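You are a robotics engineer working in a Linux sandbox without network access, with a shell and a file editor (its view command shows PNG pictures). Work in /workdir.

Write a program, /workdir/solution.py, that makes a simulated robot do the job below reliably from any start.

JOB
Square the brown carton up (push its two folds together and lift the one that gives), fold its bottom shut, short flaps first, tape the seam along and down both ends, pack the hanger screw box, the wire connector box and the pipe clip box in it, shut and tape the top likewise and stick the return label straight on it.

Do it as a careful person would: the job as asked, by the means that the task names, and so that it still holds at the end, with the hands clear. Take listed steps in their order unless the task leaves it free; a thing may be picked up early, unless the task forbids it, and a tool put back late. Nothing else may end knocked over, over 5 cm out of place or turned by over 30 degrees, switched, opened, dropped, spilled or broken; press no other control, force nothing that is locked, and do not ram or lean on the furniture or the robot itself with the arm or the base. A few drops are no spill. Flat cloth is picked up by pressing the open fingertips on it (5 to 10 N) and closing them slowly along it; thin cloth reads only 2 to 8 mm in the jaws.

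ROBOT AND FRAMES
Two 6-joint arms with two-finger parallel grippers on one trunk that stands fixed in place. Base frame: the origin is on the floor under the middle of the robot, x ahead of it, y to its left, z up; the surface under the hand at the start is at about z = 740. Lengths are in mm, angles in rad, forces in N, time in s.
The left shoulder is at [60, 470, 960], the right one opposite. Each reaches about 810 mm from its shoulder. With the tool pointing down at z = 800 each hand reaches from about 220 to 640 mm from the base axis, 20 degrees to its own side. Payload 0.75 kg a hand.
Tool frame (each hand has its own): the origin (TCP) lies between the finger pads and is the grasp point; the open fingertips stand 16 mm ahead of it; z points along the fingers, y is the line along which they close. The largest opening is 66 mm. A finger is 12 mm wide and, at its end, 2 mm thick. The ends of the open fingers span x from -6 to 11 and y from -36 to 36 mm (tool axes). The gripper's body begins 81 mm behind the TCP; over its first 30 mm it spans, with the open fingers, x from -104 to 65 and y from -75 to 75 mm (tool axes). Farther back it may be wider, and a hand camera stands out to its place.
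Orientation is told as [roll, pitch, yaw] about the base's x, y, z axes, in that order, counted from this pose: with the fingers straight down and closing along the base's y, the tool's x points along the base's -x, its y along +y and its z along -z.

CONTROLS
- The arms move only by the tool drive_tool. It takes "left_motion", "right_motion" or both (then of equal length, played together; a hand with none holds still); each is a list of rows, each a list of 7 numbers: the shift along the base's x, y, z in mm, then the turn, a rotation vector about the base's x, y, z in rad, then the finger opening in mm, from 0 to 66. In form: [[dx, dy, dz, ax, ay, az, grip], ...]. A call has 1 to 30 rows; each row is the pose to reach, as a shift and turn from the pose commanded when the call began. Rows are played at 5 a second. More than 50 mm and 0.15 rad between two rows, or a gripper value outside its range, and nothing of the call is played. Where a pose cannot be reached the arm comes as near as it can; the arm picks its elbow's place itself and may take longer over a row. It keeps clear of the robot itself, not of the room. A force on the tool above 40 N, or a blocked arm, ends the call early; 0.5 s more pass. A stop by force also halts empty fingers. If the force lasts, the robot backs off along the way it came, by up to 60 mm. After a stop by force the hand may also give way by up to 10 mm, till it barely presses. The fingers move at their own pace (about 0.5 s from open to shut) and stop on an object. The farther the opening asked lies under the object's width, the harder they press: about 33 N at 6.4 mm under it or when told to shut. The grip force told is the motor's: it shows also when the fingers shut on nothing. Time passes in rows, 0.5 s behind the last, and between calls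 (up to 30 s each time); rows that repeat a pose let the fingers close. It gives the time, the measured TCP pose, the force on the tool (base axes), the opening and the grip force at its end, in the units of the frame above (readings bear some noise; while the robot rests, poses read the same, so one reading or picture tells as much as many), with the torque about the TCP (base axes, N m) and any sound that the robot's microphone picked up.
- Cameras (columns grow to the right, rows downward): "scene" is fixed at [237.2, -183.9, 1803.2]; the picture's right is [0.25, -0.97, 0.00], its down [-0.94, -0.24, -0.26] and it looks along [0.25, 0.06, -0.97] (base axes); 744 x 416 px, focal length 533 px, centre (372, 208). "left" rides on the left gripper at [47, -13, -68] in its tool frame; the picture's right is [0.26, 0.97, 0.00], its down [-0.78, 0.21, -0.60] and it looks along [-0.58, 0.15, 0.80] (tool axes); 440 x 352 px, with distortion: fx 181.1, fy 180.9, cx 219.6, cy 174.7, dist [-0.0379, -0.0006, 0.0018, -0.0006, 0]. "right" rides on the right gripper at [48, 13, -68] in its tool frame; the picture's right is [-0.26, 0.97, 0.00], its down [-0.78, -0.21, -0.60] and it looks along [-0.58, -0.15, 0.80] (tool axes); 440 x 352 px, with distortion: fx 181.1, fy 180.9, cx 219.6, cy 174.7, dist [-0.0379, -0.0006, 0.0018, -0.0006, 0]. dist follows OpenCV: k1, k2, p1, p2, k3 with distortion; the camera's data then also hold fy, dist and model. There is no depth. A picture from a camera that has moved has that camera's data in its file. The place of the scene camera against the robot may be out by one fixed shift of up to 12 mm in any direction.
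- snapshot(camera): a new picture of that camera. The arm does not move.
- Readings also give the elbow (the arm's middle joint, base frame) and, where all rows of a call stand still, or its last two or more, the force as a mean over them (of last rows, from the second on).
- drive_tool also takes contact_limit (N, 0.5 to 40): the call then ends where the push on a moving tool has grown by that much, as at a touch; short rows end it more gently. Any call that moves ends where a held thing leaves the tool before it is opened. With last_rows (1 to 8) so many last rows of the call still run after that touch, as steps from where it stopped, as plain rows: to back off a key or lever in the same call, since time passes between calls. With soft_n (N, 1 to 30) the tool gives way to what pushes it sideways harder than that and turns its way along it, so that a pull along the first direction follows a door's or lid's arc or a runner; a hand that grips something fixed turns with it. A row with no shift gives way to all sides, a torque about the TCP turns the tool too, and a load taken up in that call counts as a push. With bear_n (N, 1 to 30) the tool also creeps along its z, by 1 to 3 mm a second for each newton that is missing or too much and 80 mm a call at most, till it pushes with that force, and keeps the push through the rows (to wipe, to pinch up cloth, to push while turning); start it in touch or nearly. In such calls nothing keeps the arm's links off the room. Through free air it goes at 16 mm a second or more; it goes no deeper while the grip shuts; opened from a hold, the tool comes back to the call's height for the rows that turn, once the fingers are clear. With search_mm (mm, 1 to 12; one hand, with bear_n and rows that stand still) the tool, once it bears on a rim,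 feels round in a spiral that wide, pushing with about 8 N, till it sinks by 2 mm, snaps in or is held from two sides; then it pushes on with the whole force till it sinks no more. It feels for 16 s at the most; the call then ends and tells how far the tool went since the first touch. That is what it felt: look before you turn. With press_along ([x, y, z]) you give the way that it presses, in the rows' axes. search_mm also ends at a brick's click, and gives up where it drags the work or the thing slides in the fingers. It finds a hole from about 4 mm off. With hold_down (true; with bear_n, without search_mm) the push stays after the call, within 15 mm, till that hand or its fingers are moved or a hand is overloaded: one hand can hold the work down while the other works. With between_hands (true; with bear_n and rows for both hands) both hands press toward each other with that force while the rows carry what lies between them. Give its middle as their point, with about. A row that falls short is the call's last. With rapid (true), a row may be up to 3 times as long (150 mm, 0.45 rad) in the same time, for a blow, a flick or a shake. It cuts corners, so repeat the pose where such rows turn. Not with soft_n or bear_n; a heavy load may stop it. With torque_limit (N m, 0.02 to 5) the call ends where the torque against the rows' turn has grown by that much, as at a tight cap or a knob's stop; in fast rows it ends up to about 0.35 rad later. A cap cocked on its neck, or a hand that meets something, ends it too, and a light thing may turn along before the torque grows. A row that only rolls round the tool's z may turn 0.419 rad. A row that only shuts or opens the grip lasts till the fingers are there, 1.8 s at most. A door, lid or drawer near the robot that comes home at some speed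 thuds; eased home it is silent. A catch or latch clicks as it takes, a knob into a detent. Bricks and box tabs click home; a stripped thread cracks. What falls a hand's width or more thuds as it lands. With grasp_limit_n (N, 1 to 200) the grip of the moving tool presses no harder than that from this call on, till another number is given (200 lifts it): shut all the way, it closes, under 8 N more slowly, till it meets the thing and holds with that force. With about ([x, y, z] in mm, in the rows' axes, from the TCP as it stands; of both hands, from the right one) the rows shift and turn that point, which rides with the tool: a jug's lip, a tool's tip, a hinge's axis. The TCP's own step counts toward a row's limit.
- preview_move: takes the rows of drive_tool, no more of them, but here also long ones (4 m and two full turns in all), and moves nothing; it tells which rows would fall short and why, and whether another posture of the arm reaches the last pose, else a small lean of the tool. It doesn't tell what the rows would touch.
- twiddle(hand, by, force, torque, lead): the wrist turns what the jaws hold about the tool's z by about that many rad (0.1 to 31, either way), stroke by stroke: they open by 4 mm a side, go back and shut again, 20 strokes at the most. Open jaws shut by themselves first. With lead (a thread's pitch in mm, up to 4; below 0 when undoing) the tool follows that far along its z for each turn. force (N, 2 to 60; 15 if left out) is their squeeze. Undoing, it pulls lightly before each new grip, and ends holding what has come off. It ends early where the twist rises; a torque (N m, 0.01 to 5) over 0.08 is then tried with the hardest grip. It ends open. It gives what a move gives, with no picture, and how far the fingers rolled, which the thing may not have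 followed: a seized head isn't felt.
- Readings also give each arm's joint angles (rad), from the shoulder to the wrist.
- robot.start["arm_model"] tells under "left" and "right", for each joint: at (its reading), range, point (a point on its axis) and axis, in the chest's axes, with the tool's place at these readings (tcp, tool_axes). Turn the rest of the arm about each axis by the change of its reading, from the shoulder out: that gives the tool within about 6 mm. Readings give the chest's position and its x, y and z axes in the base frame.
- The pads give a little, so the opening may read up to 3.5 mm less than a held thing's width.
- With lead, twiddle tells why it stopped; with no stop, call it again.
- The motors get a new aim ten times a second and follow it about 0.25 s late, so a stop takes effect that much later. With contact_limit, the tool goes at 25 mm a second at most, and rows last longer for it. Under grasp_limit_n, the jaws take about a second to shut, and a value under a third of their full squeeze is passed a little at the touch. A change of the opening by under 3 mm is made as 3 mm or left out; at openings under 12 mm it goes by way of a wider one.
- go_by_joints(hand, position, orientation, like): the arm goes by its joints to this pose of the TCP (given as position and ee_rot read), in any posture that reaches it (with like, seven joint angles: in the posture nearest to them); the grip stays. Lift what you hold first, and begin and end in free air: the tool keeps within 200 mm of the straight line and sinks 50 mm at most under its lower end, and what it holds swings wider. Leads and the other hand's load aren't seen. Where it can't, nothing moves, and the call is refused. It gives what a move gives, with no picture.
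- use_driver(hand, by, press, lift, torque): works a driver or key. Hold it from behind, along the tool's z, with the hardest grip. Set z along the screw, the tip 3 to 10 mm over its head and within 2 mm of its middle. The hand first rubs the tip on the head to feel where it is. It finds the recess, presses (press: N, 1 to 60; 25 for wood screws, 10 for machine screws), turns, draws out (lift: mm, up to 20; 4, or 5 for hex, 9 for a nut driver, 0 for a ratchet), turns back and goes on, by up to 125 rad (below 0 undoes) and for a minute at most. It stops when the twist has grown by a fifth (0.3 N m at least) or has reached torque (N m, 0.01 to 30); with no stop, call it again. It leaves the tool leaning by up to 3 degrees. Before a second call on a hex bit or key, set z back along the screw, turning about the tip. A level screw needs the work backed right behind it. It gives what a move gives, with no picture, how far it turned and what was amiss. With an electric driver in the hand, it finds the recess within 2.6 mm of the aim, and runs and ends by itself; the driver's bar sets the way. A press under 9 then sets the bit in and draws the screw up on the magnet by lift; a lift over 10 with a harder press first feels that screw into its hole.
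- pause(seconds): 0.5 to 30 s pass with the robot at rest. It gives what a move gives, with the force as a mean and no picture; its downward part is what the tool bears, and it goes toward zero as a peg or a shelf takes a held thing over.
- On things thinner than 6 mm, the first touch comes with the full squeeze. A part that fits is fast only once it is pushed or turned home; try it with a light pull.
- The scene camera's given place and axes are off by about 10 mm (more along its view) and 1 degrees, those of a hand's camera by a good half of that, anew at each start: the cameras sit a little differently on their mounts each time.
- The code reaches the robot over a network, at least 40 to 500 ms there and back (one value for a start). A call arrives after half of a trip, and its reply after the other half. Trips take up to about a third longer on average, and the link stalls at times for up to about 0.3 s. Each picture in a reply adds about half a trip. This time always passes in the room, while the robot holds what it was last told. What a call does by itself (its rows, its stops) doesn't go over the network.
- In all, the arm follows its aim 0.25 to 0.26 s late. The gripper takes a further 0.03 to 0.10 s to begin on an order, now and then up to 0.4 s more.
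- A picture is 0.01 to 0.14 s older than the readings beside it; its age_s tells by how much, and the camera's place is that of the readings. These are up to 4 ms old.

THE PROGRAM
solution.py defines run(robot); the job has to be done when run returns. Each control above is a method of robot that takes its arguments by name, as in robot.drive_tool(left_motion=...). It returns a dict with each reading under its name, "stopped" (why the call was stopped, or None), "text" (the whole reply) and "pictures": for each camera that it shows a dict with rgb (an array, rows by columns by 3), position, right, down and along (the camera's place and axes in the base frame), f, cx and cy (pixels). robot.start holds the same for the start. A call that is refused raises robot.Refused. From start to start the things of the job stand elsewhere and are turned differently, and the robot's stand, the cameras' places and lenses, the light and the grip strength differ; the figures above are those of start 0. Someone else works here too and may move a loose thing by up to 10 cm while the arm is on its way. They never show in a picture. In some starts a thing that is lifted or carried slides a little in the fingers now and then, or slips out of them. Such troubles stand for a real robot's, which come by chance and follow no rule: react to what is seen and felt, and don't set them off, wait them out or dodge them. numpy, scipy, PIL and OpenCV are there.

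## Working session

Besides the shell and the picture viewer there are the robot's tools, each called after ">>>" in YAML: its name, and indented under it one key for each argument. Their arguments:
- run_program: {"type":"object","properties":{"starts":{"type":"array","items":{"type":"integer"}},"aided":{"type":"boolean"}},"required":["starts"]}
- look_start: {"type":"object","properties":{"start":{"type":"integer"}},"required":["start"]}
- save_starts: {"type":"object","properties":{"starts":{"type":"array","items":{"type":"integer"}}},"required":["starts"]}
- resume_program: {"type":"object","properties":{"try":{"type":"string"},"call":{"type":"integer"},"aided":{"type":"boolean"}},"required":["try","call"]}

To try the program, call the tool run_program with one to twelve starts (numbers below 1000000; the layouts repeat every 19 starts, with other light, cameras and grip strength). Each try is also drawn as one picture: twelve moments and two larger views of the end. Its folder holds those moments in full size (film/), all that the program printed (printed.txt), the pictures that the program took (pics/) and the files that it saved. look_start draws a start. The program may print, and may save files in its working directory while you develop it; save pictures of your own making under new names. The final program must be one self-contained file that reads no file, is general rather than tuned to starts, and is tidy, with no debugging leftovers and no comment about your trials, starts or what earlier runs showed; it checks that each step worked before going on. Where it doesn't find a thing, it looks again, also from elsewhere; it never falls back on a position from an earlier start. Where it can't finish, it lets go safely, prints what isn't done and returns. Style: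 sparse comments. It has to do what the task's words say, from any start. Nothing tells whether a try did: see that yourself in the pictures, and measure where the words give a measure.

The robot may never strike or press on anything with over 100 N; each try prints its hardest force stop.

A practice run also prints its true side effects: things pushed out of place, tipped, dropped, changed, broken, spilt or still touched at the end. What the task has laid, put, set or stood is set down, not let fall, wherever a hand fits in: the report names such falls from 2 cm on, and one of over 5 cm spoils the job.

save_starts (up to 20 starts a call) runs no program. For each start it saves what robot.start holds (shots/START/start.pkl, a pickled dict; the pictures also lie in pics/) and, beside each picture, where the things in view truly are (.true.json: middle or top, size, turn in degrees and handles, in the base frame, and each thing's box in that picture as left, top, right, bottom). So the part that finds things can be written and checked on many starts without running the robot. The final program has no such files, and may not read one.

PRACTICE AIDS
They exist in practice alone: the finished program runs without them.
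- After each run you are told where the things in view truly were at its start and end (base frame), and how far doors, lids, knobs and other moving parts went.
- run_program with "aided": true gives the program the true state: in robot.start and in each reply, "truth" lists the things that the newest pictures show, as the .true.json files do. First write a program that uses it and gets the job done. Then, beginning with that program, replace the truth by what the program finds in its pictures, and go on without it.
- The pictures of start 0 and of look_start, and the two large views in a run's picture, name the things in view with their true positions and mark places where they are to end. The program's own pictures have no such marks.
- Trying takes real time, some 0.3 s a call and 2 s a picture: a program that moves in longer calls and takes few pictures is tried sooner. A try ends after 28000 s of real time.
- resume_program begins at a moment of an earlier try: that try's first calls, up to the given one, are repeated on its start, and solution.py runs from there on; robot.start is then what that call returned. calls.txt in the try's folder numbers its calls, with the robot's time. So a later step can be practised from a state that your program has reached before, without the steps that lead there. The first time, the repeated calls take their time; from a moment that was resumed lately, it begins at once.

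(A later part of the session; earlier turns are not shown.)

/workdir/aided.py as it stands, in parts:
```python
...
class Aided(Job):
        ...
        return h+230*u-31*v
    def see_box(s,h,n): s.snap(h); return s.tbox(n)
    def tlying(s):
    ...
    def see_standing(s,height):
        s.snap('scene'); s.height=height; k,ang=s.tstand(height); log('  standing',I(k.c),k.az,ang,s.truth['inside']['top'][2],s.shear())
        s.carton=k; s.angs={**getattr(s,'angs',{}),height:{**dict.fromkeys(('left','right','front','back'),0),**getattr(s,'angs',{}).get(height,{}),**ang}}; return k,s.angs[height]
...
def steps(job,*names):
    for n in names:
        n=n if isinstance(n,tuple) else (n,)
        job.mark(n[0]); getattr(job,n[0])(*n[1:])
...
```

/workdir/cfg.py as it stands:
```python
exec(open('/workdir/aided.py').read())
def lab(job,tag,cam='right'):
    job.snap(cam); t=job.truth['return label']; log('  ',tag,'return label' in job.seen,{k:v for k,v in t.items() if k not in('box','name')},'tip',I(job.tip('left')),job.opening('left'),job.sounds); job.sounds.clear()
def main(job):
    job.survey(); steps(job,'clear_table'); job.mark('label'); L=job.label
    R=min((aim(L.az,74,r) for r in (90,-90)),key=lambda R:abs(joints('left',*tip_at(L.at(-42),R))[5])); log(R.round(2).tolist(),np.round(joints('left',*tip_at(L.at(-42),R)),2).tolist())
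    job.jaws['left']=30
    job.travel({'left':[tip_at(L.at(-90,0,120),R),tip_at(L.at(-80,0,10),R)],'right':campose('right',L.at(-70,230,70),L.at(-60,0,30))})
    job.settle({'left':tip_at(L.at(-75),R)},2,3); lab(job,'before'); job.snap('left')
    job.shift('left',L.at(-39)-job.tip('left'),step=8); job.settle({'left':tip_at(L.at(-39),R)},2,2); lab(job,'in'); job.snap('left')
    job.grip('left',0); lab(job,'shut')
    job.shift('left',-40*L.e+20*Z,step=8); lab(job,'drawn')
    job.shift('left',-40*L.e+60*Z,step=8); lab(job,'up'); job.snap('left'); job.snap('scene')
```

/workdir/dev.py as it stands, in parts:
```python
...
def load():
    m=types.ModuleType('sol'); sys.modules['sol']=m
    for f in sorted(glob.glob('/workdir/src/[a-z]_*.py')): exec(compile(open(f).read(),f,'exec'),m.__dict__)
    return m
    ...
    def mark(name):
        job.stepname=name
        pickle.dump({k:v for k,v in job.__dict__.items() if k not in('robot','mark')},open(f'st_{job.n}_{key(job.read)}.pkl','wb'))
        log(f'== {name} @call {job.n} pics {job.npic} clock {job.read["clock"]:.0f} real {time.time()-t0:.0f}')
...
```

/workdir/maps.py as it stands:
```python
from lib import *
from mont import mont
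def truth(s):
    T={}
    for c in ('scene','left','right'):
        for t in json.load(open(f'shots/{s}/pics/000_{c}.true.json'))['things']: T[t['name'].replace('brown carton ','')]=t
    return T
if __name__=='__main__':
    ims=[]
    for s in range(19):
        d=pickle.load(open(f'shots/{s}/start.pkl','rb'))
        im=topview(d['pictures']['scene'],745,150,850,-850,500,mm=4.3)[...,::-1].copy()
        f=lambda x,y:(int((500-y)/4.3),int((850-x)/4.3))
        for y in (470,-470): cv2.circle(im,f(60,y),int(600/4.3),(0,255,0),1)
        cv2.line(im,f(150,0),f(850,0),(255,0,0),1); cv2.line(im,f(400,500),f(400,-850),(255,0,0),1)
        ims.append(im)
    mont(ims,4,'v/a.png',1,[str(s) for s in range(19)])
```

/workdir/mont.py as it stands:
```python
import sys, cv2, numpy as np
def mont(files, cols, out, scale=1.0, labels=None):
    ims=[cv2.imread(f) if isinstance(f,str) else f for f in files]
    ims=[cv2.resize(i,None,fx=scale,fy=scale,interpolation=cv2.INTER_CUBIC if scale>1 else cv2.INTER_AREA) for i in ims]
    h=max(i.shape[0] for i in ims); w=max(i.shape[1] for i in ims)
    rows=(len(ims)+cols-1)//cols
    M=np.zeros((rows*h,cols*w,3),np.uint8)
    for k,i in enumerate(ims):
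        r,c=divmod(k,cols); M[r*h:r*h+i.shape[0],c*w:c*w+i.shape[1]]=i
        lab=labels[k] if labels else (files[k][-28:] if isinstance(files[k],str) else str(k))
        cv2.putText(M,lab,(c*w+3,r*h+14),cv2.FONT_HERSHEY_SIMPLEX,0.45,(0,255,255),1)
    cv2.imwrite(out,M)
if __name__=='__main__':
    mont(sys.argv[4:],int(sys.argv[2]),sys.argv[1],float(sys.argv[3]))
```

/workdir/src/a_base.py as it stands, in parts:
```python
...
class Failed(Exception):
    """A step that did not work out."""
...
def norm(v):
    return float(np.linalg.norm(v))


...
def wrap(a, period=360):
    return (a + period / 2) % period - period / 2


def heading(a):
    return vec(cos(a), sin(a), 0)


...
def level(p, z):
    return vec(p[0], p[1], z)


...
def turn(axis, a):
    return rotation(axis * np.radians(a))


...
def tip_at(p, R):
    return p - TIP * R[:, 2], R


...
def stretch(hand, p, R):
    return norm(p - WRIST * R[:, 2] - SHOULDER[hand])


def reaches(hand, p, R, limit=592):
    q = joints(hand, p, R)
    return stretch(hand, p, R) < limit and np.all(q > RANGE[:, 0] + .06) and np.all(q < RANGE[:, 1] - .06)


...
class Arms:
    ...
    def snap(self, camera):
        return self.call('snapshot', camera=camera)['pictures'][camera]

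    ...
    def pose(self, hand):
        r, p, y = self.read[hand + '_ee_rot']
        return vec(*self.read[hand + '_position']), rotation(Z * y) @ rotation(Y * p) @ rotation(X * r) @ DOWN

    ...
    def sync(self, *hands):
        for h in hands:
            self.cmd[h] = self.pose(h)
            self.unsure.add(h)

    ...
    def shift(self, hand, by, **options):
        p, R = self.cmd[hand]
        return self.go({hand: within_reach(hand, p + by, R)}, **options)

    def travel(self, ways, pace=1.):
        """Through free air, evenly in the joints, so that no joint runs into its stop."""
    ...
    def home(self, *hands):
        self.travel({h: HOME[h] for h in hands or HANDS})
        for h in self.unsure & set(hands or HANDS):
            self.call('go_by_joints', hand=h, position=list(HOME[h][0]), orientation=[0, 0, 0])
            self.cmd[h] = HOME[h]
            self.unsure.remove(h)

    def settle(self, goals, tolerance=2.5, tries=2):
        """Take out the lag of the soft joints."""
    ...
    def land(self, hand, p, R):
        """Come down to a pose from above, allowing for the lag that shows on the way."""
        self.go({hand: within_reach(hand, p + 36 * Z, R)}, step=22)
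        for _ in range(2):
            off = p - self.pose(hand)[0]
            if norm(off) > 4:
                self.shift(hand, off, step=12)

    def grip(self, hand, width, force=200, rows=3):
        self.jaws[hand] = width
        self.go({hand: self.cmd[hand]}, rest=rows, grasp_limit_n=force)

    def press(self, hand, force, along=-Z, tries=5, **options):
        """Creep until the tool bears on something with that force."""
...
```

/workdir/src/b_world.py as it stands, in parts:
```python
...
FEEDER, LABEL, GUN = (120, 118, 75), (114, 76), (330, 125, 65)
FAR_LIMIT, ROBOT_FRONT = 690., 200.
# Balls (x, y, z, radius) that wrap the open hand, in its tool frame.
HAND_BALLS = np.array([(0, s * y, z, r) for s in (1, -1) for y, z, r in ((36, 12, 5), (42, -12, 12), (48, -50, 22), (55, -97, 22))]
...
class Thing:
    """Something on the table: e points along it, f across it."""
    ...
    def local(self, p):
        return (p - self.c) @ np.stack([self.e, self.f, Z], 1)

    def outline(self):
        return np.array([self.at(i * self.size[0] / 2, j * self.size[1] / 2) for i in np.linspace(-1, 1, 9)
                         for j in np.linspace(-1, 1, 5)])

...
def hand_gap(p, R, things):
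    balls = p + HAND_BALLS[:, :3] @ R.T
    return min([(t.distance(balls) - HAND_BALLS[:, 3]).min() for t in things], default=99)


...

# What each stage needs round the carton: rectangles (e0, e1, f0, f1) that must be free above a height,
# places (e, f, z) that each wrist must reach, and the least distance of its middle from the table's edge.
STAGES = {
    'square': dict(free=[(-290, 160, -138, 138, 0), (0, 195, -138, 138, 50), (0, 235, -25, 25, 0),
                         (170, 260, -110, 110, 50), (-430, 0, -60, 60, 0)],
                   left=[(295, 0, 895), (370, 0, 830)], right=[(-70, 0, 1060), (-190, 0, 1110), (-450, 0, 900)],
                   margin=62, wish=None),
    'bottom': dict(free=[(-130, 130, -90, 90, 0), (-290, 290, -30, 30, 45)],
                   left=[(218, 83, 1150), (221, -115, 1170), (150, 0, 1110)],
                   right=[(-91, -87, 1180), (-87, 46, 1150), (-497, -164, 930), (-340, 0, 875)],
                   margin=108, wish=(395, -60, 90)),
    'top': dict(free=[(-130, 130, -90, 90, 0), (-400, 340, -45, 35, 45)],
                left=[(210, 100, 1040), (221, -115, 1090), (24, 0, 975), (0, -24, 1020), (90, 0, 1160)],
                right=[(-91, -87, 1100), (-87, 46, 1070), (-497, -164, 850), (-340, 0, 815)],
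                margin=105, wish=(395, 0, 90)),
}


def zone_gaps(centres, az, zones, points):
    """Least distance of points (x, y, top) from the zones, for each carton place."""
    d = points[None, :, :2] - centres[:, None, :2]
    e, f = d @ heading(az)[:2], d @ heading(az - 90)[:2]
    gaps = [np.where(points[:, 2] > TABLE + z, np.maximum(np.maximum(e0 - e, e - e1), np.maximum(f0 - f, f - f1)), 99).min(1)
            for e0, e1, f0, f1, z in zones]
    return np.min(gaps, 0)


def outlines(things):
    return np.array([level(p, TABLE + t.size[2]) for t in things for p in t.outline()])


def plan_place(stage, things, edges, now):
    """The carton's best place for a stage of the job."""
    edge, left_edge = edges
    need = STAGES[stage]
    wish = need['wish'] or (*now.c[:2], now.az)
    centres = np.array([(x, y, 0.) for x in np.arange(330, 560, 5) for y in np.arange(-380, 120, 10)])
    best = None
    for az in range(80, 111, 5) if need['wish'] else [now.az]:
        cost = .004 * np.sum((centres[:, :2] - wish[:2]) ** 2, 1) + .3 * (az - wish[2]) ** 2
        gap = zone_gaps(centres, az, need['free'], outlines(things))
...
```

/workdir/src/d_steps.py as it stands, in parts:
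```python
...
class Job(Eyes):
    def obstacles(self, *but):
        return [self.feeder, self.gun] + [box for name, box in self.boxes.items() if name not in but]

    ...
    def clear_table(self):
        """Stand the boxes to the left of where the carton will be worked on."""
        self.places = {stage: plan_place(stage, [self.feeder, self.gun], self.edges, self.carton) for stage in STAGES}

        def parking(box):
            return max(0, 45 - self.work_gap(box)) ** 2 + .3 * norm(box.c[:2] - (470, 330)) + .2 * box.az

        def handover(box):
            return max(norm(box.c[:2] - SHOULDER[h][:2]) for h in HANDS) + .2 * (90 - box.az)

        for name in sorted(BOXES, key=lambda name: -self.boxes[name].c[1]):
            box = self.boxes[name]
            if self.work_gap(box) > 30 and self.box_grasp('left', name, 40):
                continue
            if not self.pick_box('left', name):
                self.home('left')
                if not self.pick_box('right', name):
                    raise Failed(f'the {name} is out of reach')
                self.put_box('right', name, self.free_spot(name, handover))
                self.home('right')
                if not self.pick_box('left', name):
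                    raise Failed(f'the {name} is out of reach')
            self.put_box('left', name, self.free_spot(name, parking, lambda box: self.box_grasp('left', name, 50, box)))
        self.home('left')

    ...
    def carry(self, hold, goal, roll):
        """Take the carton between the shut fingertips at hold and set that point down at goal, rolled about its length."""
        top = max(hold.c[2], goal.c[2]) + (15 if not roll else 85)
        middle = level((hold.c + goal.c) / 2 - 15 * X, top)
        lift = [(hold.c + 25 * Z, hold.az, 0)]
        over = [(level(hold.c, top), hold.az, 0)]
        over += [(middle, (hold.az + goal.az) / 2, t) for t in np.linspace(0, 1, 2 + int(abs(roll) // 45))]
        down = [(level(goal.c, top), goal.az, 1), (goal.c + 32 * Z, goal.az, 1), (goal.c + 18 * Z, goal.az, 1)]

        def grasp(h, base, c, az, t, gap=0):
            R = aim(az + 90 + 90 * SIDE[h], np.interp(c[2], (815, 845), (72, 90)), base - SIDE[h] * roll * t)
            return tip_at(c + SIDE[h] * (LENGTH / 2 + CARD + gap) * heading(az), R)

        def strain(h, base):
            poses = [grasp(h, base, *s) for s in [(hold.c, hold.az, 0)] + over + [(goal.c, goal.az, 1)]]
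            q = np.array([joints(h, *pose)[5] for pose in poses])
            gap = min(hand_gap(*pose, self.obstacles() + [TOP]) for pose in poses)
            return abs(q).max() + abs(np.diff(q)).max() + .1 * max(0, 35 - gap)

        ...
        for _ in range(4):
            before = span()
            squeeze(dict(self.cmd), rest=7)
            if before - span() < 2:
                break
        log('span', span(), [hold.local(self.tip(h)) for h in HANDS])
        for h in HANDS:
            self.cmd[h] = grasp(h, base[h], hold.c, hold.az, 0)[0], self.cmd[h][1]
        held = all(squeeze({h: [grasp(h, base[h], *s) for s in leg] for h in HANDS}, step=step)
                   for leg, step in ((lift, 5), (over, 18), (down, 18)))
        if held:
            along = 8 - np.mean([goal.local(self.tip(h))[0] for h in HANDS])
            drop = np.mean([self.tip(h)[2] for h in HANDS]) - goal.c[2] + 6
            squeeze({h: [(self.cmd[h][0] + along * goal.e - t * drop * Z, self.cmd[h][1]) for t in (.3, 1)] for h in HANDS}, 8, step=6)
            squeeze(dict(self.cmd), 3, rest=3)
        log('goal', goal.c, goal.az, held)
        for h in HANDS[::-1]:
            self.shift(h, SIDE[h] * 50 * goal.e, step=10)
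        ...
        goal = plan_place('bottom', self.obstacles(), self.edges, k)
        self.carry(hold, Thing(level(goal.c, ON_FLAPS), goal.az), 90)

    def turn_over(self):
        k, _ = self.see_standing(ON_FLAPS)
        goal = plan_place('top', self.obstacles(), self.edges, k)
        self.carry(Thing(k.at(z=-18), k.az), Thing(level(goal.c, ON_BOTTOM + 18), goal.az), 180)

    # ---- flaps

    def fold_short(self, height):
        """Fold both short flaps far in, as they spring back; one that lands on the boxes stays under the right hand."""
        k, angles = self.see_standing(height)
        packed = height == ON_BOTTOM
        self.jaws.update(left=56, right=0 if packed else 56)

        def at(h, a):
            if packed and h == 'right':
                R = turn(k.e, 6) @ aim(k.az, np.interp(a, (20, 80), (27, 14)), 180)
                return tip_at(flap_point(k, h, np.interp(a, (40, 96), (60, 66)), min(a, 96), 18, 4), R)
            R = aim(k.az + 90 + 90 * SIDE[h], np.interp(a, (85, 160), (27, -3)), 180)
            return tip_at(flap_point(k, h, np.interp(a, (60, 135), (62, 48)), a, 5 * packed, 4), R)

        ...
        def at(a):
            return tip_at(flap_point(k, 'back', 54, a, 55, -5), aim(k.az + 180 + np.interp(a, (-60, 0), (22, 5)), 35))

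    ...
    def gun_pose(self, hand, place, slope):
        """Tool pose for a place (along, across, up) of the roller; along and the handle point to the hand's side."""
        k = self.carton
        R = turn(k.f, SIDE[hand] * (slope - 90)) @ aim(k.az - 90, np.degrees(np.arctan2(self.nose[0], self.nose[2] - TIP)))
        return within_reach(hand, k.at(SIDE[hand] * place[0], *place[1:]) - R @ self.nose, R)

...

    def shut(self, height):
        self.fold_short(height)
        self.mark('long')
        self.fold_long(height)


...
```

View /workdir/v/a.png

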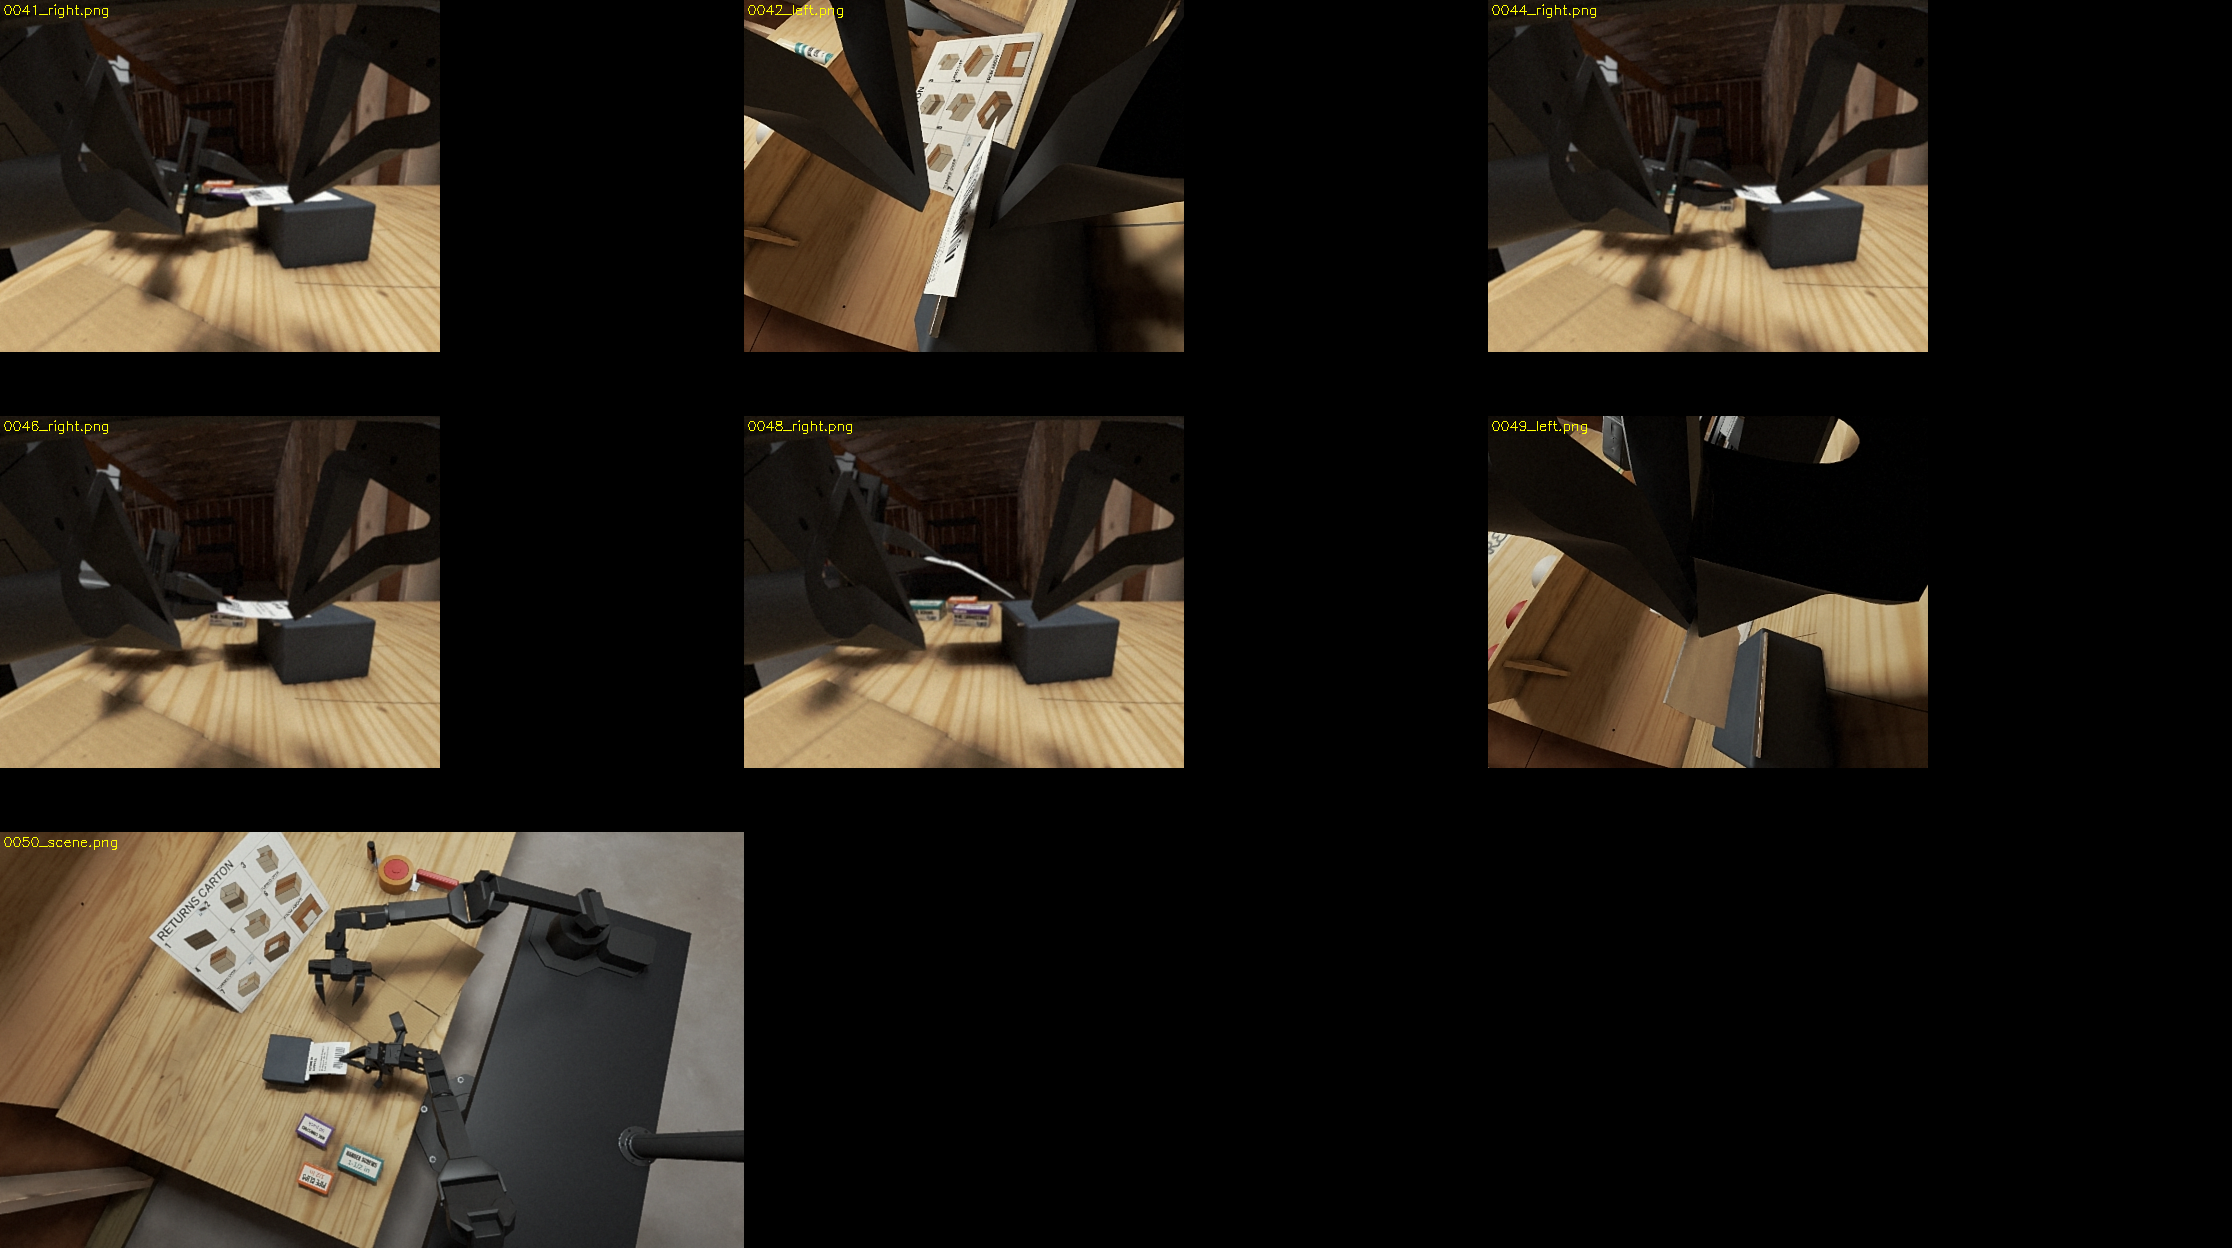

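```bash
cd /workdir && cat tplan.py && python3 - <<'E'
import re
s=open('src/b_world.py').read()
i=s.index("# What each stage needs")
s=s[:i]+'''# What each stage needs round the carton: rectangles (e0, e1, f0, f1) that must be free above a height,
# places (e, f, z) that each wrist must reach, and the least distance of its middle from the table's edge.
FOOT = (-130, 130, -90, 90, 0)
STAGES = {
    'square': dict(free=[(-290, 160, -138, 138, 0), (0, 195, -138, 138, 50), (0, 235, -25, 25, 0),
                         (170, 260, -110, 110, 50), (-430, 0, -60, 60, 0)],
                   left=[(295, 0, 895), (370, 0, 830)], right=[(-70, 0, 1060), (-190, 0, 1110), (-450, 0, 900)],
                   margin=62, wish=None),
    'bottom': dict(free=[FOOT, (-290, 290, -30, 30, 45)],
                   left=[(218, 83, 1150), (221, -115, 1170), (150, 0, 1110)],
                   right=[(-91, -87, 1180), (-87, 46, 1150), (-497, -164, 930), (-340, 0, 875)],
                   margin=108, wish=(395, -60, 90)),
    'top': dict(free=[FOOT, (-400, 340, -45, 35, 45)],
                left=[(210, 100, 1040), (221, -115, 1090), (24, 0, 975), (0, -24, 1020), (90, 0, 1160)],
                right=[(-91, -87, 1100), (-87, 46, 1070), (-104, 35, 1037), (-497, -164, 850), (-340, 0, 815)],
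                margin=105, wish=(395, 0, 90)),
}


def zone_gaps(centres, az, zones, points):
    """Least distance of points (x, y, top) from the zones, for each carton place."""
    d = points[None, :, :2] - centres[:, None, :2]
    e, f = d @ heading(az)[:2], d @ heading(az - 90)[:2]
    gaps = [np.where(points[:, 2] > TABLE + z, np.maximum(np.maximum(e0 - e, e - e1), np.maximum(f0 - f, f - f1)), 99).min(1)
            for e0, e1, f0, f1, z in zones]
    return np.min(gaps, 0)


def outlines(things):
    return np.array([level(p, TABLE + t.size[2]) for t in things for p in t.outline()])


def plan_place(need, things, edges, now, lane=None):
    """Cost and place of the carton for a stage; with a lane to keep free, it is slid there."""
    edge, left_edge = edges
    wish = need['wish'] or (*now.c[:2], now.az)
    centres = np.array([(x, y, 0.) for x in np.arange(330, 560, 5) for y in np.arange(-380, 300 if lane else 120, 10)])
    points, best = outlines(things), None
    for az in range(70, 111, 10) if lane else range(80, 111, 5) if need['wish'] else [now.az]:
        cost = (.0005 if lane else .004) * np.sum((centres[:, :2] - wish[:2]) ** 2, 1) + (.05 if lane else .3) * (az - wish[2]) ** 2
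        gap = zone_gaps(centres, az, need['free'], points)
        if lane:
            gap = np.minimum(gap, zone_gaps(centres, az, [FOOT], outlines([lane])) + 15)
            for t in .3, .6:
                gap = np.minimum(gap, zone_gaps(now.c + t * (centres - now.c), now.az + t * (az - now.az), [FOOT], points) + 10)
        cost += .25 * np.maximum(0, 40 - gap) ** 2 + 12 * np.maximum(0, 15 - gap) ** 2
        for h in HANDS:
            for e, f, z in need[h]:
                wrist = centres + e * heading(az) + f * heading(az - 90) + z * Z
                cost += np.maximum(0, np.linalg.norm(wrist - SHOULDER[h], axis=1) - 565) ** 2
        skew = 120 * abs(cos(az))
        cost += .6 * np.maximum(0, edge + need['margin'] + skew - centres[:, 0]) ** 2
        cost += np.maximum(0, ROBOT_FRONT + 150 + skew / 2 - centres[:, 0]) ** 2
        cost += np.maximum(0, centres[:, 0] + 150 + skew - FAR_LIMIT) ** 2
        cost += .5 * np.maximum(0, centres[:, 1] + (135 if lane else 265) - left_edge) ** 2
        i = cost.argmin()
        if best is None or cost[i] < best[0]:
            best = cost[i], Thing(centres[i], az)
    return best


def label_grip(label, skew, roll, back=0):
    return tip_at(label.at(-40) - back * heading(label.az + skew), aim(label.az + skew, 72, roll))


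def plan_label(label, things, edges, now):
    """Which hand takes the label, how, and where the carton must stand to let it."""
    plans = []
    for hand, skew, roll in itertools.product(HANDS, (0, 15, -15, 30, -30), (90, -90)):
        s, other = SIDE[hand], HANDS[hand == 'left']
        poses = [label_grip(label, skew, roll, back) for back in (0, 45)]
        if all(reaches(hand, *pose) for pose in poses):
            p, R = poses[1]
            lane = Thing(p - 105 * R[:, 2] - 20 * R[:, 0], label.az + skew, (200, 170, 100))
            need = {'free': [FOOT, (-330, 330, -45, 35, 45)], 'margin': 92, 'wish': (*now.c[:2], now.az),
                    hand: [(s * (39 + 205 * cos(skew)), LABEL_PLACE - s * 205 * sin(skew), 940), (s * 350, 0, 880)],
                    other: [(-s * 110, LABEL_PLACE, 1005), (-s * 350, 0, 880)]}
            cost, place = plan_place(need, things, edges, now, lane)
            plans.append((cost + .15 * skew ** 2 + max(0, stretch(hand, *poses[0]) - 565) ** 2, hand, skew, roll, place))
    if not plans:
        raise Failed('the label is out of reach')
    return min(plans, key=lambda plan: plan[0])
'''
s=s.replace("FAR_LIMIT, ROBOT_FRONT = 690., 200.","FAR_LIMIT, ROBOT_FRONT = 690., 200.\nLABEL_PLACE = -41.")
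open('src/b_world.py','w').write(s)
s=open('src/d_steps.py').read()
s=s.replace("plan_place(stage, [self.feeder, self.gun], self.edges, self.carton) for stage in STAGES}","plan_place(STAGES[stage], [self.feeder, self.gun], self.edges, self.carton)[1] for stage in STAGES}")
s=re.sub(r"plan_place\('(\w+)', self.obstacles\(\), self.edges, k\)",r"plan_place(STAGES['\1'], self.obstacles(), self.edges, k)[1]",s)
open('src/d_steps.py','w').write(s)
E
```

```text
import dev, numpy as np
S=dev.load()
from maps import truth
EDGE=[298,280,234,282,270,300,188,220,330,290,280,342,304,302,276,274,214,284,318]
LEFT=[336,438,452,328,242,496,302,248,370,404,330,428,344,388,388,338,326,340,464]
def things(T):
    l=T['return label']; a=l['yaw']+90
    fe=S.Thing(S.vec(*l['centre'])+14*S.heading(a),a,(145,118,75))
    g=T['red tape gun']; gun=S.Thing(g['centre'],g['yaw'],S.GUN)
    return fe,gun
if __name__=='__main__':
  for s in range(19):
    T=truth(s)
    if 'red tape gun' not in T: print(s,'nogun'); T['red tape gun']=dict(centre=[500,-650,770],yaw=10)
    th=things(T); t=T['inside']; now=S.Thing(S.vec(*t['top'])+45*S.heading(t['yaw']+90),t['yaw']+180)
    out=f"{s:2d} edge {EDGE[s]} now {now.c[:2].round()} {now.az:.0f} |"
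    for st in S.STAGES:
        k=S.plan_place(st,th,(EDGE[s],LEFT[s]),now); n=S.STAGES[st]
        gap=S.zone_gaps(k.c[None],k.az,n['free'],S.outlines(th))[0]
        re=[max(S.norm(k.at(*w)-S.SHOULDER[h]) for w in n[h]) for h in S.HANDS]
        out+=f" {k.c[0]:.0f},{k.c[1]:.0f},{k.az:.0f} gap {gap:.0f} re {re[0]:.0f} {re[1]:.0f} ov {k.c[0]-EDGE[s]-89-120*abs(S.cos(k.az)):.0f} |"
    print(out)
```

```bash
cd /workdir && cat > tplan.py <<'E'
import dev, numpy as np, time
S=dev.load()
from maps import truth
EDGE=[298,280,234,282,270,300,188,220,330,290,280,342,304,302,276,274,214,284,318]
LEFT=[336,438,452,328,242,496,302,248,370,404,330,428,344,388,388,338,326,340,464]
def things(T):
    l=T['return label']; a=l['yaw']+90
    fe=S.Thing(S.vec(*l['centre'])+14*S.heading(a),a,(145,118,75))
    g=T['red tape gun']; gun=S.Thing(g['centre'],g['yaw'],S.GUN)
    return fe,gun
if __name__=='__main__':
  for s in range(19):
    T=truth(s)
    if 'red tape gun' not in T: T['red tape gun']=dict(centre=[500,-650,770],yaw=10)
    th=things(T); t=T['inside']; now=S.Thing(S.vec(*t['top'])+45*S.heading(t['yaw']+90),t['yaw']+180)
    out=f"{s:2d} edge {EDGE[s]} {LEFT[s]} |"
    for st in ['top']:
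        c,k=S.plan_place(S.STAGES[st],th,(EDGE[s],LEFT[s]),now); n=S.STAGES[st]
        gap=S.zone_gaps(k.c[None],k.az,n['free'],S.outlines(th))[0]
        re=[max(S.norm(k.at(*w)-S.SHOULDER[h]) for w in n[h]) for h in S.HANDS]
        out+=f" {k.c[0]:.0f},{k.c[1]:.0f},{k.az:.0f} gap {gap:.0f} re {re[0]:.0f} {re[1]:.0f} ov {k.c[0]-EDGE[s]-89-120*abs(S.cos(k.az)):.0f} |"
    l=T['return label']; L=S.Thing(l['centre'],l['yaw']+90); t0=time.time()
    c,h,sk,ro,pl=S.plan_label(L,th,(EDGE[s],LEFT[s]),k)
    pl.size=(248,178,106); pl.c[2]=740
    print(out,f"label {L.c[:2]} {L.az:.0f}: cost {c:.0f} {h} {sk} {ro} {pl.c[:2]} {pl.az} gap {min(S.hand_gap(*S.label_grip(L,sk,ro,b),[pl]) for b in (0,45)):.0f} t{time.time()-t0:.1f}")
E
python3 tplan.py
```

```text
 0 edge 298 336 | 405,10,90 gap 62 re 564 565 ov 18 | label [630. -71.] -17: cost 47 right 15 90 [405. 170.] 90 gap 33 t1.1
 1 edge 280 438 | 390,0,90 gap 64 re 564 548 ov 21 | label [615.  89.] 14: cost 21 left 0 -90 [ 390. -200.] 90 gap 56 t1.9
 2 edge 234 452 | 370,0,90 gap 40 re 553 534 ov 47 | label [582.  50.] -36: cost 37 left -15 -90 [370. -80.] 90 gap 54 t1.6
 3 edge 282 328 | 390,0,90 gap 73 re 564 548 ov 19 | label [615. -61.] -4: cost 16 right 0 90 [390. 180.] 90 gap 37 t1.9
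 4 edge 270 242 | 370,-20,90 gap 60 re 571 520 ov 11 | label [587. -34.] 9: cost 207 right 15 90 [380. 120.] 100 gap 20 t1.5
 5 edge 300 496 | 405,10,90 gap 66 re 564 565 ov 16 | label [620.  80.] 0: cost 11 left 0 -90 [ 405. -140.] 90 gap 29 t1.6
 6 edge 188 302 | 355,40,80 gap 25 re 508 540 ov 57 | label [ 526. -130.] 28: cost 4 right 0 90 [360. 110.] 80 gap 110 t2.0
 7 edge 220 248 | 355,-20,90 gap 40 re 563 510 ov 46 | label [ 558. -148.] -17: cost 41 right 15 90 [355. 100.] 90 gap 40 t2.0
 8 edge 330 370 | 365,0,90 gap 12 re 551 531 ov -54 | label [531.  -9.] -6: cost 715 right 0 90 [395. 220.] 90 gap 19 t2.8
 9 edge 290 404 | 385,0,90 gap 23 re 561 544 ov 6 | label [559.  75.] 2: cost 19 left 0 -90 [ 380. -160.] 90 gap 38 t2.4
10 edge 280 330 | 380,0,90 gap 31 re 559 541 ov 11 | label [576.  27.] -20: cost 15 left 0 -90 [ 370. -160.] 90 gap 45 t2.4
11 edge 342 428 | 420,10,90 gap 69 re 573 576 ov -11 | label [652.  81.] -17: cost 7 left 0 -90 [ 435. -110.] 90 gap 42 t1.6
12 edge 304 344 | 400,10,90 gap 22 re 561 562 ov 7 | label [570. -20.] 0: cost 33 right 0 90 [395. 210.] 90 gap 39 t2.5
13 edge 302 388 | 405,10,90 gap 33 re 564 565 ov 14 | label [605.  19.] 24: cost 18 right 0 90 [400. 190.] 90 gap 39 t2.0
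14 edge 276 388 | 330,0,90 gap 8 re 534 509 ov -35 | label [509.  -2.] 31: cost 519 right 0 90 [350. 260.] 90 gap 148 t2.0
15 edge 274 338 | 390,0,90 gap 85 re 564 548 ov 27 | label [641. -62.] -22: cost 52 left -15 -90 [ 365. -170.] 90 gap 27 t1.6
16 edge 214 326 | 345,0,90 gap 26 re 541 518 ov 42 | label [520. -20.] 0: cost 49 left 0 -90 [ 350. -240.] 90 gap 29 t2.8
17 edge 284 340 | 385,0,90 gap 36 re 561 544 ov 12 | label [570. -20.] 0: cost 20 right 0 90 [380. 200.] 90 gap 29 t2.4
18 edge 318 464 | 415,10,90 gap 56 re 570 572 ov 8 | label [620.  80.] 0: cost 11 left 0 -90 [ 415. -140.] 90 gap 29 t1.6
```

```bash
cd /workdir && python3 - <<'E'
s=open('src/d_steps.py').read()
s=s.replace('''        over += [(middle, (hold.az + goal.az) / 2, t) for t in np.linspace(0, 1, 2 + int(abs(roll) // 45))]
        down = [(level(goal.c, top), goal.az, 1), (goal.c + 32 * Z, goal.az, 1), (goal.c + 18 * Z, goal.az, 1)]
''','''        over += [(middle, (hold.az + goal.az) / 2, t) for t in np.linspace(0, 1, 2 + int(abs(roll) // 45))]
        down = [(level(goal.c, top), goal.az, 1), (goal.c + 32 * Z, goal.az, 1), (goal.c + 18 * Z, goal.az, 1)]
        legs = ((lift, 5), (over, 18), (down, 18)) if roll else (([(goal.c + 8 * Z, goal.az, 1)], 12),)
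''')
s=s.replace("top = max(hold.c[2], goal.c[2]) + (15 if not roll else 85)","top = max(hold.c[2], goal.c[2]) + 85")
s=s.replace("for s in [(hold.c, hold.az, 0)] + over + [(goal.c, goal.az, 1)]]","for s in [(hold.c, hold.az, 0)] + over * (roll > 0) + [(goal.c, goal.az, 1)]]")
s=s.replace('''step=step)
                   for leg, step in ((lift, 5), (over, 18), (down, 18)))''','''step=step) for leg, step in legs)''')
s=s.replace('''    # ---- flaps
''','''    def slide(self, goal):
        k = self.carton
        self.carry(Thing(k.at(z=18), k.az), Thing(level(goal.c, k.c[2] + 18), goal.az), 0)

    # ---- flaps
''')
s=s.replace('''        R = turn(k.f, SIDE[hand] * (slope - 90)) @ aim(k.az - 90, np.degrees(np.arctan2(self.nose[0], self.nose[2] - TIP)))
''','''        lean = np.degrees(np.arctan2(self.nose[0], self.nose[2] - TIP))
        if hand == 'left' and slope > 25:
            lean = min(lean, 18)
        R = turn(k.f, SIDE[hand] * (slope - 90)) @ aim(k.az - 90, lean)
''')
s=s.replace('''    def shut(self, height):''','''    # ---- the label

    def take_label(self, hand, skew, roll):
        self.jaws[hand] = 30
        p, R = label_grip(self.label, skew, roll, 40)
        self.travel({hand: [(p + 140 * Z, R), (p + 12 * Z, R)]})
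        self.settle({hand: (p, R)}, 2, 3)
        label = self.see_label(hand)
        p, R = label_grip(label, skew, roll)
        self.shift(hand, p - self.pose(hand)[0], step=8)
        self.settle({hand: (p, R)}, 2.5, 1)
        self.grip(hand, 0)
        p, R = self.cmd[hand]
        self.go({hand: [(p - 30 * label.e + 20 * Z, R), (p - 40 * label.e + 125 * Z, R)]}, step=12)
        return turn(Z, -label.az) @ R

    def lay_label(self, hand, grasp):
        k, s, other = self.carton, SIDE[hand], HANDS[hand == 'left']
        R = turn(Z, k.az + 90 + 90 * s) @ grasp

        def tips(e, up):
            return tip_at(k.at(s * e, LABEL_PLACE, 53 + up), R)

        self.travel({hand: tips(25, 100)})
        self.settle({hand: tips(25, 75)}, 2.5)
        self.lab('hover')
        for e, up in (26, 45), (34, 25), (40, 10):
            self.shift(hand, tips(e, up)[0] - self.pose(hand)[0], step=8)
            self.lab(up)
        self.jaws[other] = 40
        p, Q = tip_at(k.at(-s * 5, LABEL_PLACE, 54), aim(k.az + 90 - 90 * s, 35))
        self.travel({other: (p + 90 * Z - s * 40 * k.e, Q)})
        self.land(other, p + 14 * Z, Q)
        self.press(other, 8, hold_down=True)
        self.lab('pressed')
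        self.grip(hand, 14)
        self.lab('opened')
        self.shift(hand, -45 * R[:, 2], step=6)
        self.lab('drawn')
        self.shift(hand, 100 * Z + s * 50 * k.e)
        self.home(hand)
        self.lab('away')
        self.sync(other)
        for e in 54, -54:
            self.shift(other, level(k.at(s * e, LABEL_PLACE) - self.tip(other), 0), step=8, bear_n=6, press_along=[0, 0, -1])
            self.lab('wiped')
        self.shift(other, 100 * Z)
        self.sync(other)
        self.home(other)
        self.lab('end')

    def stick_label(self):
        k, _ = self.see_standing(ON_BOTTOM)
        _, hand, skew, roll, place = plan_label(self.label, self.obstacles(), self.edges, k)
        log(hand, skew, roll, place.c, place.az)
        if norm(level(place.c - k.c, 0)) > 15:
            self.slide(place)
            self.see_standing(ON_BOTTOM)
        self.mark('take')
        self.grasp = hand, self.take_label(hand, skew, roll)
        self.mark('lay')
        self.lay_label(*self.grasp)

    def shut(self, height):''')
open('src/d_steps.py','w').write(s)
s=open('aided.py').read()
s=s.replace("    def see_box(s,h,n)","""    def see_label(s,h): s.snap(h); l=s.truth['return label']; s.label=Thing(l['centre'],l['yaw']+90); return s.label
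    def lab(s,tag):
        s.snap('scene'); t=s.truth['return label']; k=s.carton
        log('  ',tag,'return label' in s.seen,I(k.local(vec(*t['centre']))),'yaw',round(wrap(t['yaw']+90-k.az,180)),{a:v for a,v in t.items() if a not in('box','name','centre','yaw','size')},[I(k.local(s.tip(h))) for h in HANDS],s.sounds); s.sounds.clear()
    def see_box(s,h,n)""")
s+='''
def whole(job,first=0):
    steps(job,*['survey','clear_table','drag_flat','square','stand_up',('shut',ON_FLAPS),'tape','turn_over','spread_flap','pack',('shut',ON_BOTTOM),'tape','stick_label'][first:])
'''
open('aided.py','w').write(s)
open('cfg.py','w').write('''exec(open('/workdir/aided.py').read())
def main(job):
    job.watch=0
    whole(job)
''')
E
grep -n "def report" -A3 aided.py | head
```

```text
56:    def report(s,tag,cam='scene'):
57-        s.snap(cam); k,ang=s.tstand(s.height); log('  ',tag,I(k.c) if 'inside' in s.seen else '?',k.az,ang,s.truth['inside']['top'][2],s.shear()); return k
58-    def shear(s): T=s.truth; return [T[k]['now'] if k!='back wall' else 180-T[k]['now'] for k in ('left wall','right wall','back wall') if k in s.seen][:1]
59-def steps(job,*names):
```

>>> run_program:
  starts: [1,3]
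  aided: true

```text
start 1: the program ran to its end; ended at 93 s after 54 calls; force stops 0; side effects: none; picture: runs/097_start1/film.png
truly, at the start (base frame, mm): hanger screw box middle [340.0, 88.0, 760.0], turned 122.0 degrees; brown carton inside top [413.0, -145.0, 828.0], turned -105.0 degrees; wire connector box middle [513.0, 234.0, 760.0], turned -6.0 degrees; pipe clip box middle [499.0, 110.0, 758.0], turned -128.0 degrees; return label middle [615.0, 89.0, 815.0], turned -76.0 degrees; brown carton front bottom flap middle [365.0, -132.0, 742.0], turned to 0.0 degrees (shut 90.0, open 0.0); brown carton left bottom flap middle [378.0, -99.0, 749.0], turned to 0.0 degrees (shut 90.0, open 0.0); brown carton back bottom flap middle [322.0, -296.0, 752.0], turned to 0.0 degrees (shut 90.0, open 0.0); brown carton left wall middle [465.0, -122.0, 749.0], turned to 2.0 degrees (shut 90.0, open 0.0); brown carton back wall middle [413.0, -320.0, 752.0], turned to 178.0 degrees (shut 90.0, open 0.0); label feeder middle [640.0, 95.0, 777.0], turned -76.0 degrees; brown carton left top flap middle [552.0, -145.0, 749.0], turned to 0.0 degrees (shut 90.0, open 0.0); brown carton front top flap middle [547.0, -180.0, 742.0], turned to 0.0 degrees (shut 90.0, open 0.0); brown carton back top flap middle [504.0, -344.0, 752.0], turned to 0.0 degrees (shut 90.0, open 0.0)
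truly, at the end (base frame, mm): brown carton middle [355.0, -169.0, 742.0], turned -110.0 degrees; hanger screw box middle [383.0, 264.0, 760.0], turned 179.0 degrees; brown carton inside top [313.0, -154.0, 828.0], turned -110.0 degrees; wire connector box middle [513.0, 234.0, 760.0], turned -6.0 degrees; pipe clip box middle [466.0, 339.0, 758.0], turned 0.0 degrees; return label middle [615.0, 89.0, 815.0], turned -76.0 degrees; brown carton left wall middle [367.0, -136.0, 749.0], turned to 2.0 degrees (shut 90.0, open 0.0); brown carton left bottom flap middle [283.0, -105.0, 749.0], turned to 0.0 degrees (shut 90.0, open 0.0); brown carton right wall middle [283.0, -362.0, 745.0], turned to 2.0 degrees (shut 90.0, open 0.0); brown carton left top flap middle [451.0, -168.0, 749.0], turned to 0.0 degrees (shut 90.0, open 0.0); brown carton right top flap middle [367.0, -393.0, 745.0], turned to -0.0 degrees (shut 90.0, open 0.0); brown carton back wall middle [295.0, -328.0, 752.0], turned to 178.0 degrees (shut 90.0, open 0.0); brown carton front bottom flap middle [267.0, -137.0, 742.0], turned to 0.0 degrees (shut 90.0, open 0.0); brown carton right bottom flap middle [199.0, -330.0, 745.0], turned to -0.0 degrees (shut 90.0, open 0.0); brown carton front top flap middle [443.0, -202.0, 742.0], turned to 0.0 degrees (shut 90.0, open 0.0); brown carton back top flap middle [383.0, -361.0, 752.0], turned to 0.0 degrees (shut 90.0, open 0.0)
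truly, parts that move: brown carton front bottom flap turns from 90 (shut) to 0 (open) degrees: 0 at the start, 0 to 0 on the way, 0 at the end; brown carton left bottom flap turns from 90 (shut) to 0 (open) degrees: 0 at the start, 0 to 0 on the way, 0 at the end; brown carton back bottom flap turns from 90 (shut) to 0 (open) degrees: 0 at the start, 0 to 0 on the way, 0 at the end; brown carton left wall turns from 90 (shut) to 0 (open) degrees: 2 at the start, 2 to 2 on the way, 2 at the end; brown carton back wall turns from 90 (shut) to 0 (open) degrees: 178 at the start, 178 to 178 on the way, 178 at the end; brown carton left top flap turns from 90 (shut) to 0 (open) degrees: 0 at the start, 0 to 0 on the way, 0 at the end; brown carton front top flap turns from 90 (shut) to 0 (open) degrees: 0 at the start, 0 to 0 on the way, 0 at the end; brown carton back top flap turns from 90 (shut) to 0 (open) degrees: 0 at the start, 0 to 0 on the way, 0 at the end

start 3: the program ran to its end; ended at 5 s after 3 calls; force stops 0; side effects: none; picture: runs/097_start3/film.png
truly, at the start (base frame, mm): hanger screw box middle [370.0, 111.0, 760.0], turned -33.0 degrees; brown carton inside top [516.0, -328.0, 828.0], turned -84.0 degrees; wire connector box middle [438.0, -18.0, 760.0], turned 97.0 degrees; pipe clip box middle [412.0, -131.0, 758.0], turned -9.0 degrees; return label middle [615.0, -61.0, 815.0], turned -94.0 degrees; brown carton left bottom flap middle [467.0, -297.0, 749.0], turned to 0.0 degrees (shut 90.0, open 0.0); brown carton front bottom flap middle [467.0, -333.0, 742.0], turned to 0.0 degrees (shut 90.0, open 0.0); brown carton back bottom flap middle [484.0, -502.0, 752.0], turned to 0.0 degrees (shut 90.0, open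 0.0); brown carton left wall middle [557.0, -288.0, 749.0], turned to 2.0 degrees (shut 90.0, open 0.0); label feeder middle [641.0, -63.0, 777.0], turned -94.0 degrees; brown carton back wall middle [578.0, -492.0, 752.0], turned to 178.0 degrees (shut 90.0, open 0.0); brown carton left top flap middle [646.0, -279.0, 749.0], turned to 0.0 degrees (shut 90.0, open 0.0); brown carton front top flap middle [654.0, -314.0, 742.0], turned to 0.0 degrees (shut 90.0, open 0.0); brown carton back top flap middle [671.0, -483.0, 752.0], turned to 0.0 degrees (shut 90.0, open 0.0)
truly, at the end (base frame, mm): hanger screw box middle [370.0, 111.0, 760.0], turned -33.0 degrees; brown carton inside top [516.0, -328.0, 828.0], turned -84.0 degrees; wire connector box middle [438.0, -18.0, 760.0], turned 97.0 degrees; pipe clip box middle [412.0, -131.0, 758.0], turned -9.0 degrees; return label middle [615.0, -61.0, 815.0], turned -94.0 degrees; brown carton back bottom flap middle [484.0, -502.0, 752.0], turned to 0.0 degrees (shut 90.0, open 0.0); brown carton front bottom flap middle [467.0, -333.0, 742.0], turned to 0.0 degrees (shut 90.0, open 0.0); brown carton left bottom flap middle [467.0, -297.0, 749.0], turned to 0.0 degrees (shut 90.0, open 0.0); brown carton back wall middle [578.0, -492.0, 752.0], turned to 178.0 degrees (shut 90.0, open 0.0)
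truly, parts that move: brown carton left bottom flap turns from 90 (shut) to 0 (open) degrees: 0 at the start, 0 to 0 on the way, 0 at the end; brown carton front bottom flap turns from 90 (shut) to 0 (open) degrees: 0 at the start, 0 to 0 on the way, 0 at the end; brown carton back bottom flap turns from 90 (shut) to 0 (open) degrees: 0 at the start, 0 to 0 on the way, 0 at the end; brown carton left wall turns from 90 (shut) to 0 (open) degrees: 2 at the start, 2 to 2 on the way, 2 at the end; brown carton back wall turns from 90 (shut) to 0 (open) degrees: 178 at the start, 178 to 178 on the way, 178 at the end; brown carton left top flap turns from 90 (shut) to 0 (open) degrees: 0 at the start, 0 to 0 on the way, 0 at the end; brown carton front top flap turns from 90 (shut) to 0 (open) degrees: 0 at the start, 0 to 0 on the way, 0 at the end; brown carton back top flap turns from 90 (shut) to 0 (open) degrees: 0 at the start, 0 to 0 on the way, 0 at the end
```

```bash
cd /workdir; ls runs | tail -2; for r in $(ls -d runs/* | sort -V | tail -2); do echo $r; grep -v '^#' $r/log.txt | cut -c1-200; grep '^#.*\(!!\|{\)' $r/log.txt | cut -c1-180 | head -20; done
```

```text
097_start1
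097_start3
runs/097_start1
== survey @call 0 pics 0 clock 0 real 0
  lying (456,-157,744) 75.0 [2.0]
== clear_table @call 3 pics 2 clock 3 real 4
== drag_flat @call 34 pics 4 clock 57 real 69
  lying (456,-157,744) 75.0 [2.0]
  lying (376,-138,744) 67.0 [2.0]
  lying (355,-169,744) 70.0 [2.0]
== square @call 53 pics 7 clock 89 real 108
Traceback (most recent call last):
  File "/workdir/dev.py", line 55, in run
    try: S.main(job)
         ~~~~~~^^^^^
  File "cfg", line 4, in main
  File "<string>", line 71, in whole
  File "<string>", line 62, in steps
  File "/workdir/src/d_steps.py", line 148, in square
    self.travel({h: [(p + 150 * Z, R), (p + 30 * Z, R)] for h, (p, R) in goals.items()})
    ~~~~~~~~~~~^^^^^^^^^^^^^^^^^^^^^^^^^^^^^^^^^^^^^^^^^^^^^^^^^^^^^^^^^^^^^^^^^^^^^^^^^
  File "/workdir/src/a_base.py", line 223, in travel
    raise Failed('an arm was stopped on its way')
sol.Failed: an arm was stopped on its way

== end @call 54 pics 7 clock 93 real 113
#54 L(405,-25,784) lag(2,-0,-2) F(1,-2,4) g0 R(258,-477,841) lag(-13,4,-59) F(2,-3,4) g66 {'right hand out of reach, approached as far as the arm can': "row 17 (row 17: the arm wou
runs/097_start3
== survey @call 0 pics 0 clock 0 real 0
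Traceback (most recent call last):
  File "/workdir/dev.py", line 55, in run
    try: S.main(job)
         ~~~~~~^^^^^
  File "cfg", line 4, in main
  File "<string>", line 71, in whole
  File "<string>", line 62, in steps
  File "<string>", line 8, in survey
KeyError: 'red tape gun'

== end @call 3 pics 2 clock 4 real 5
```

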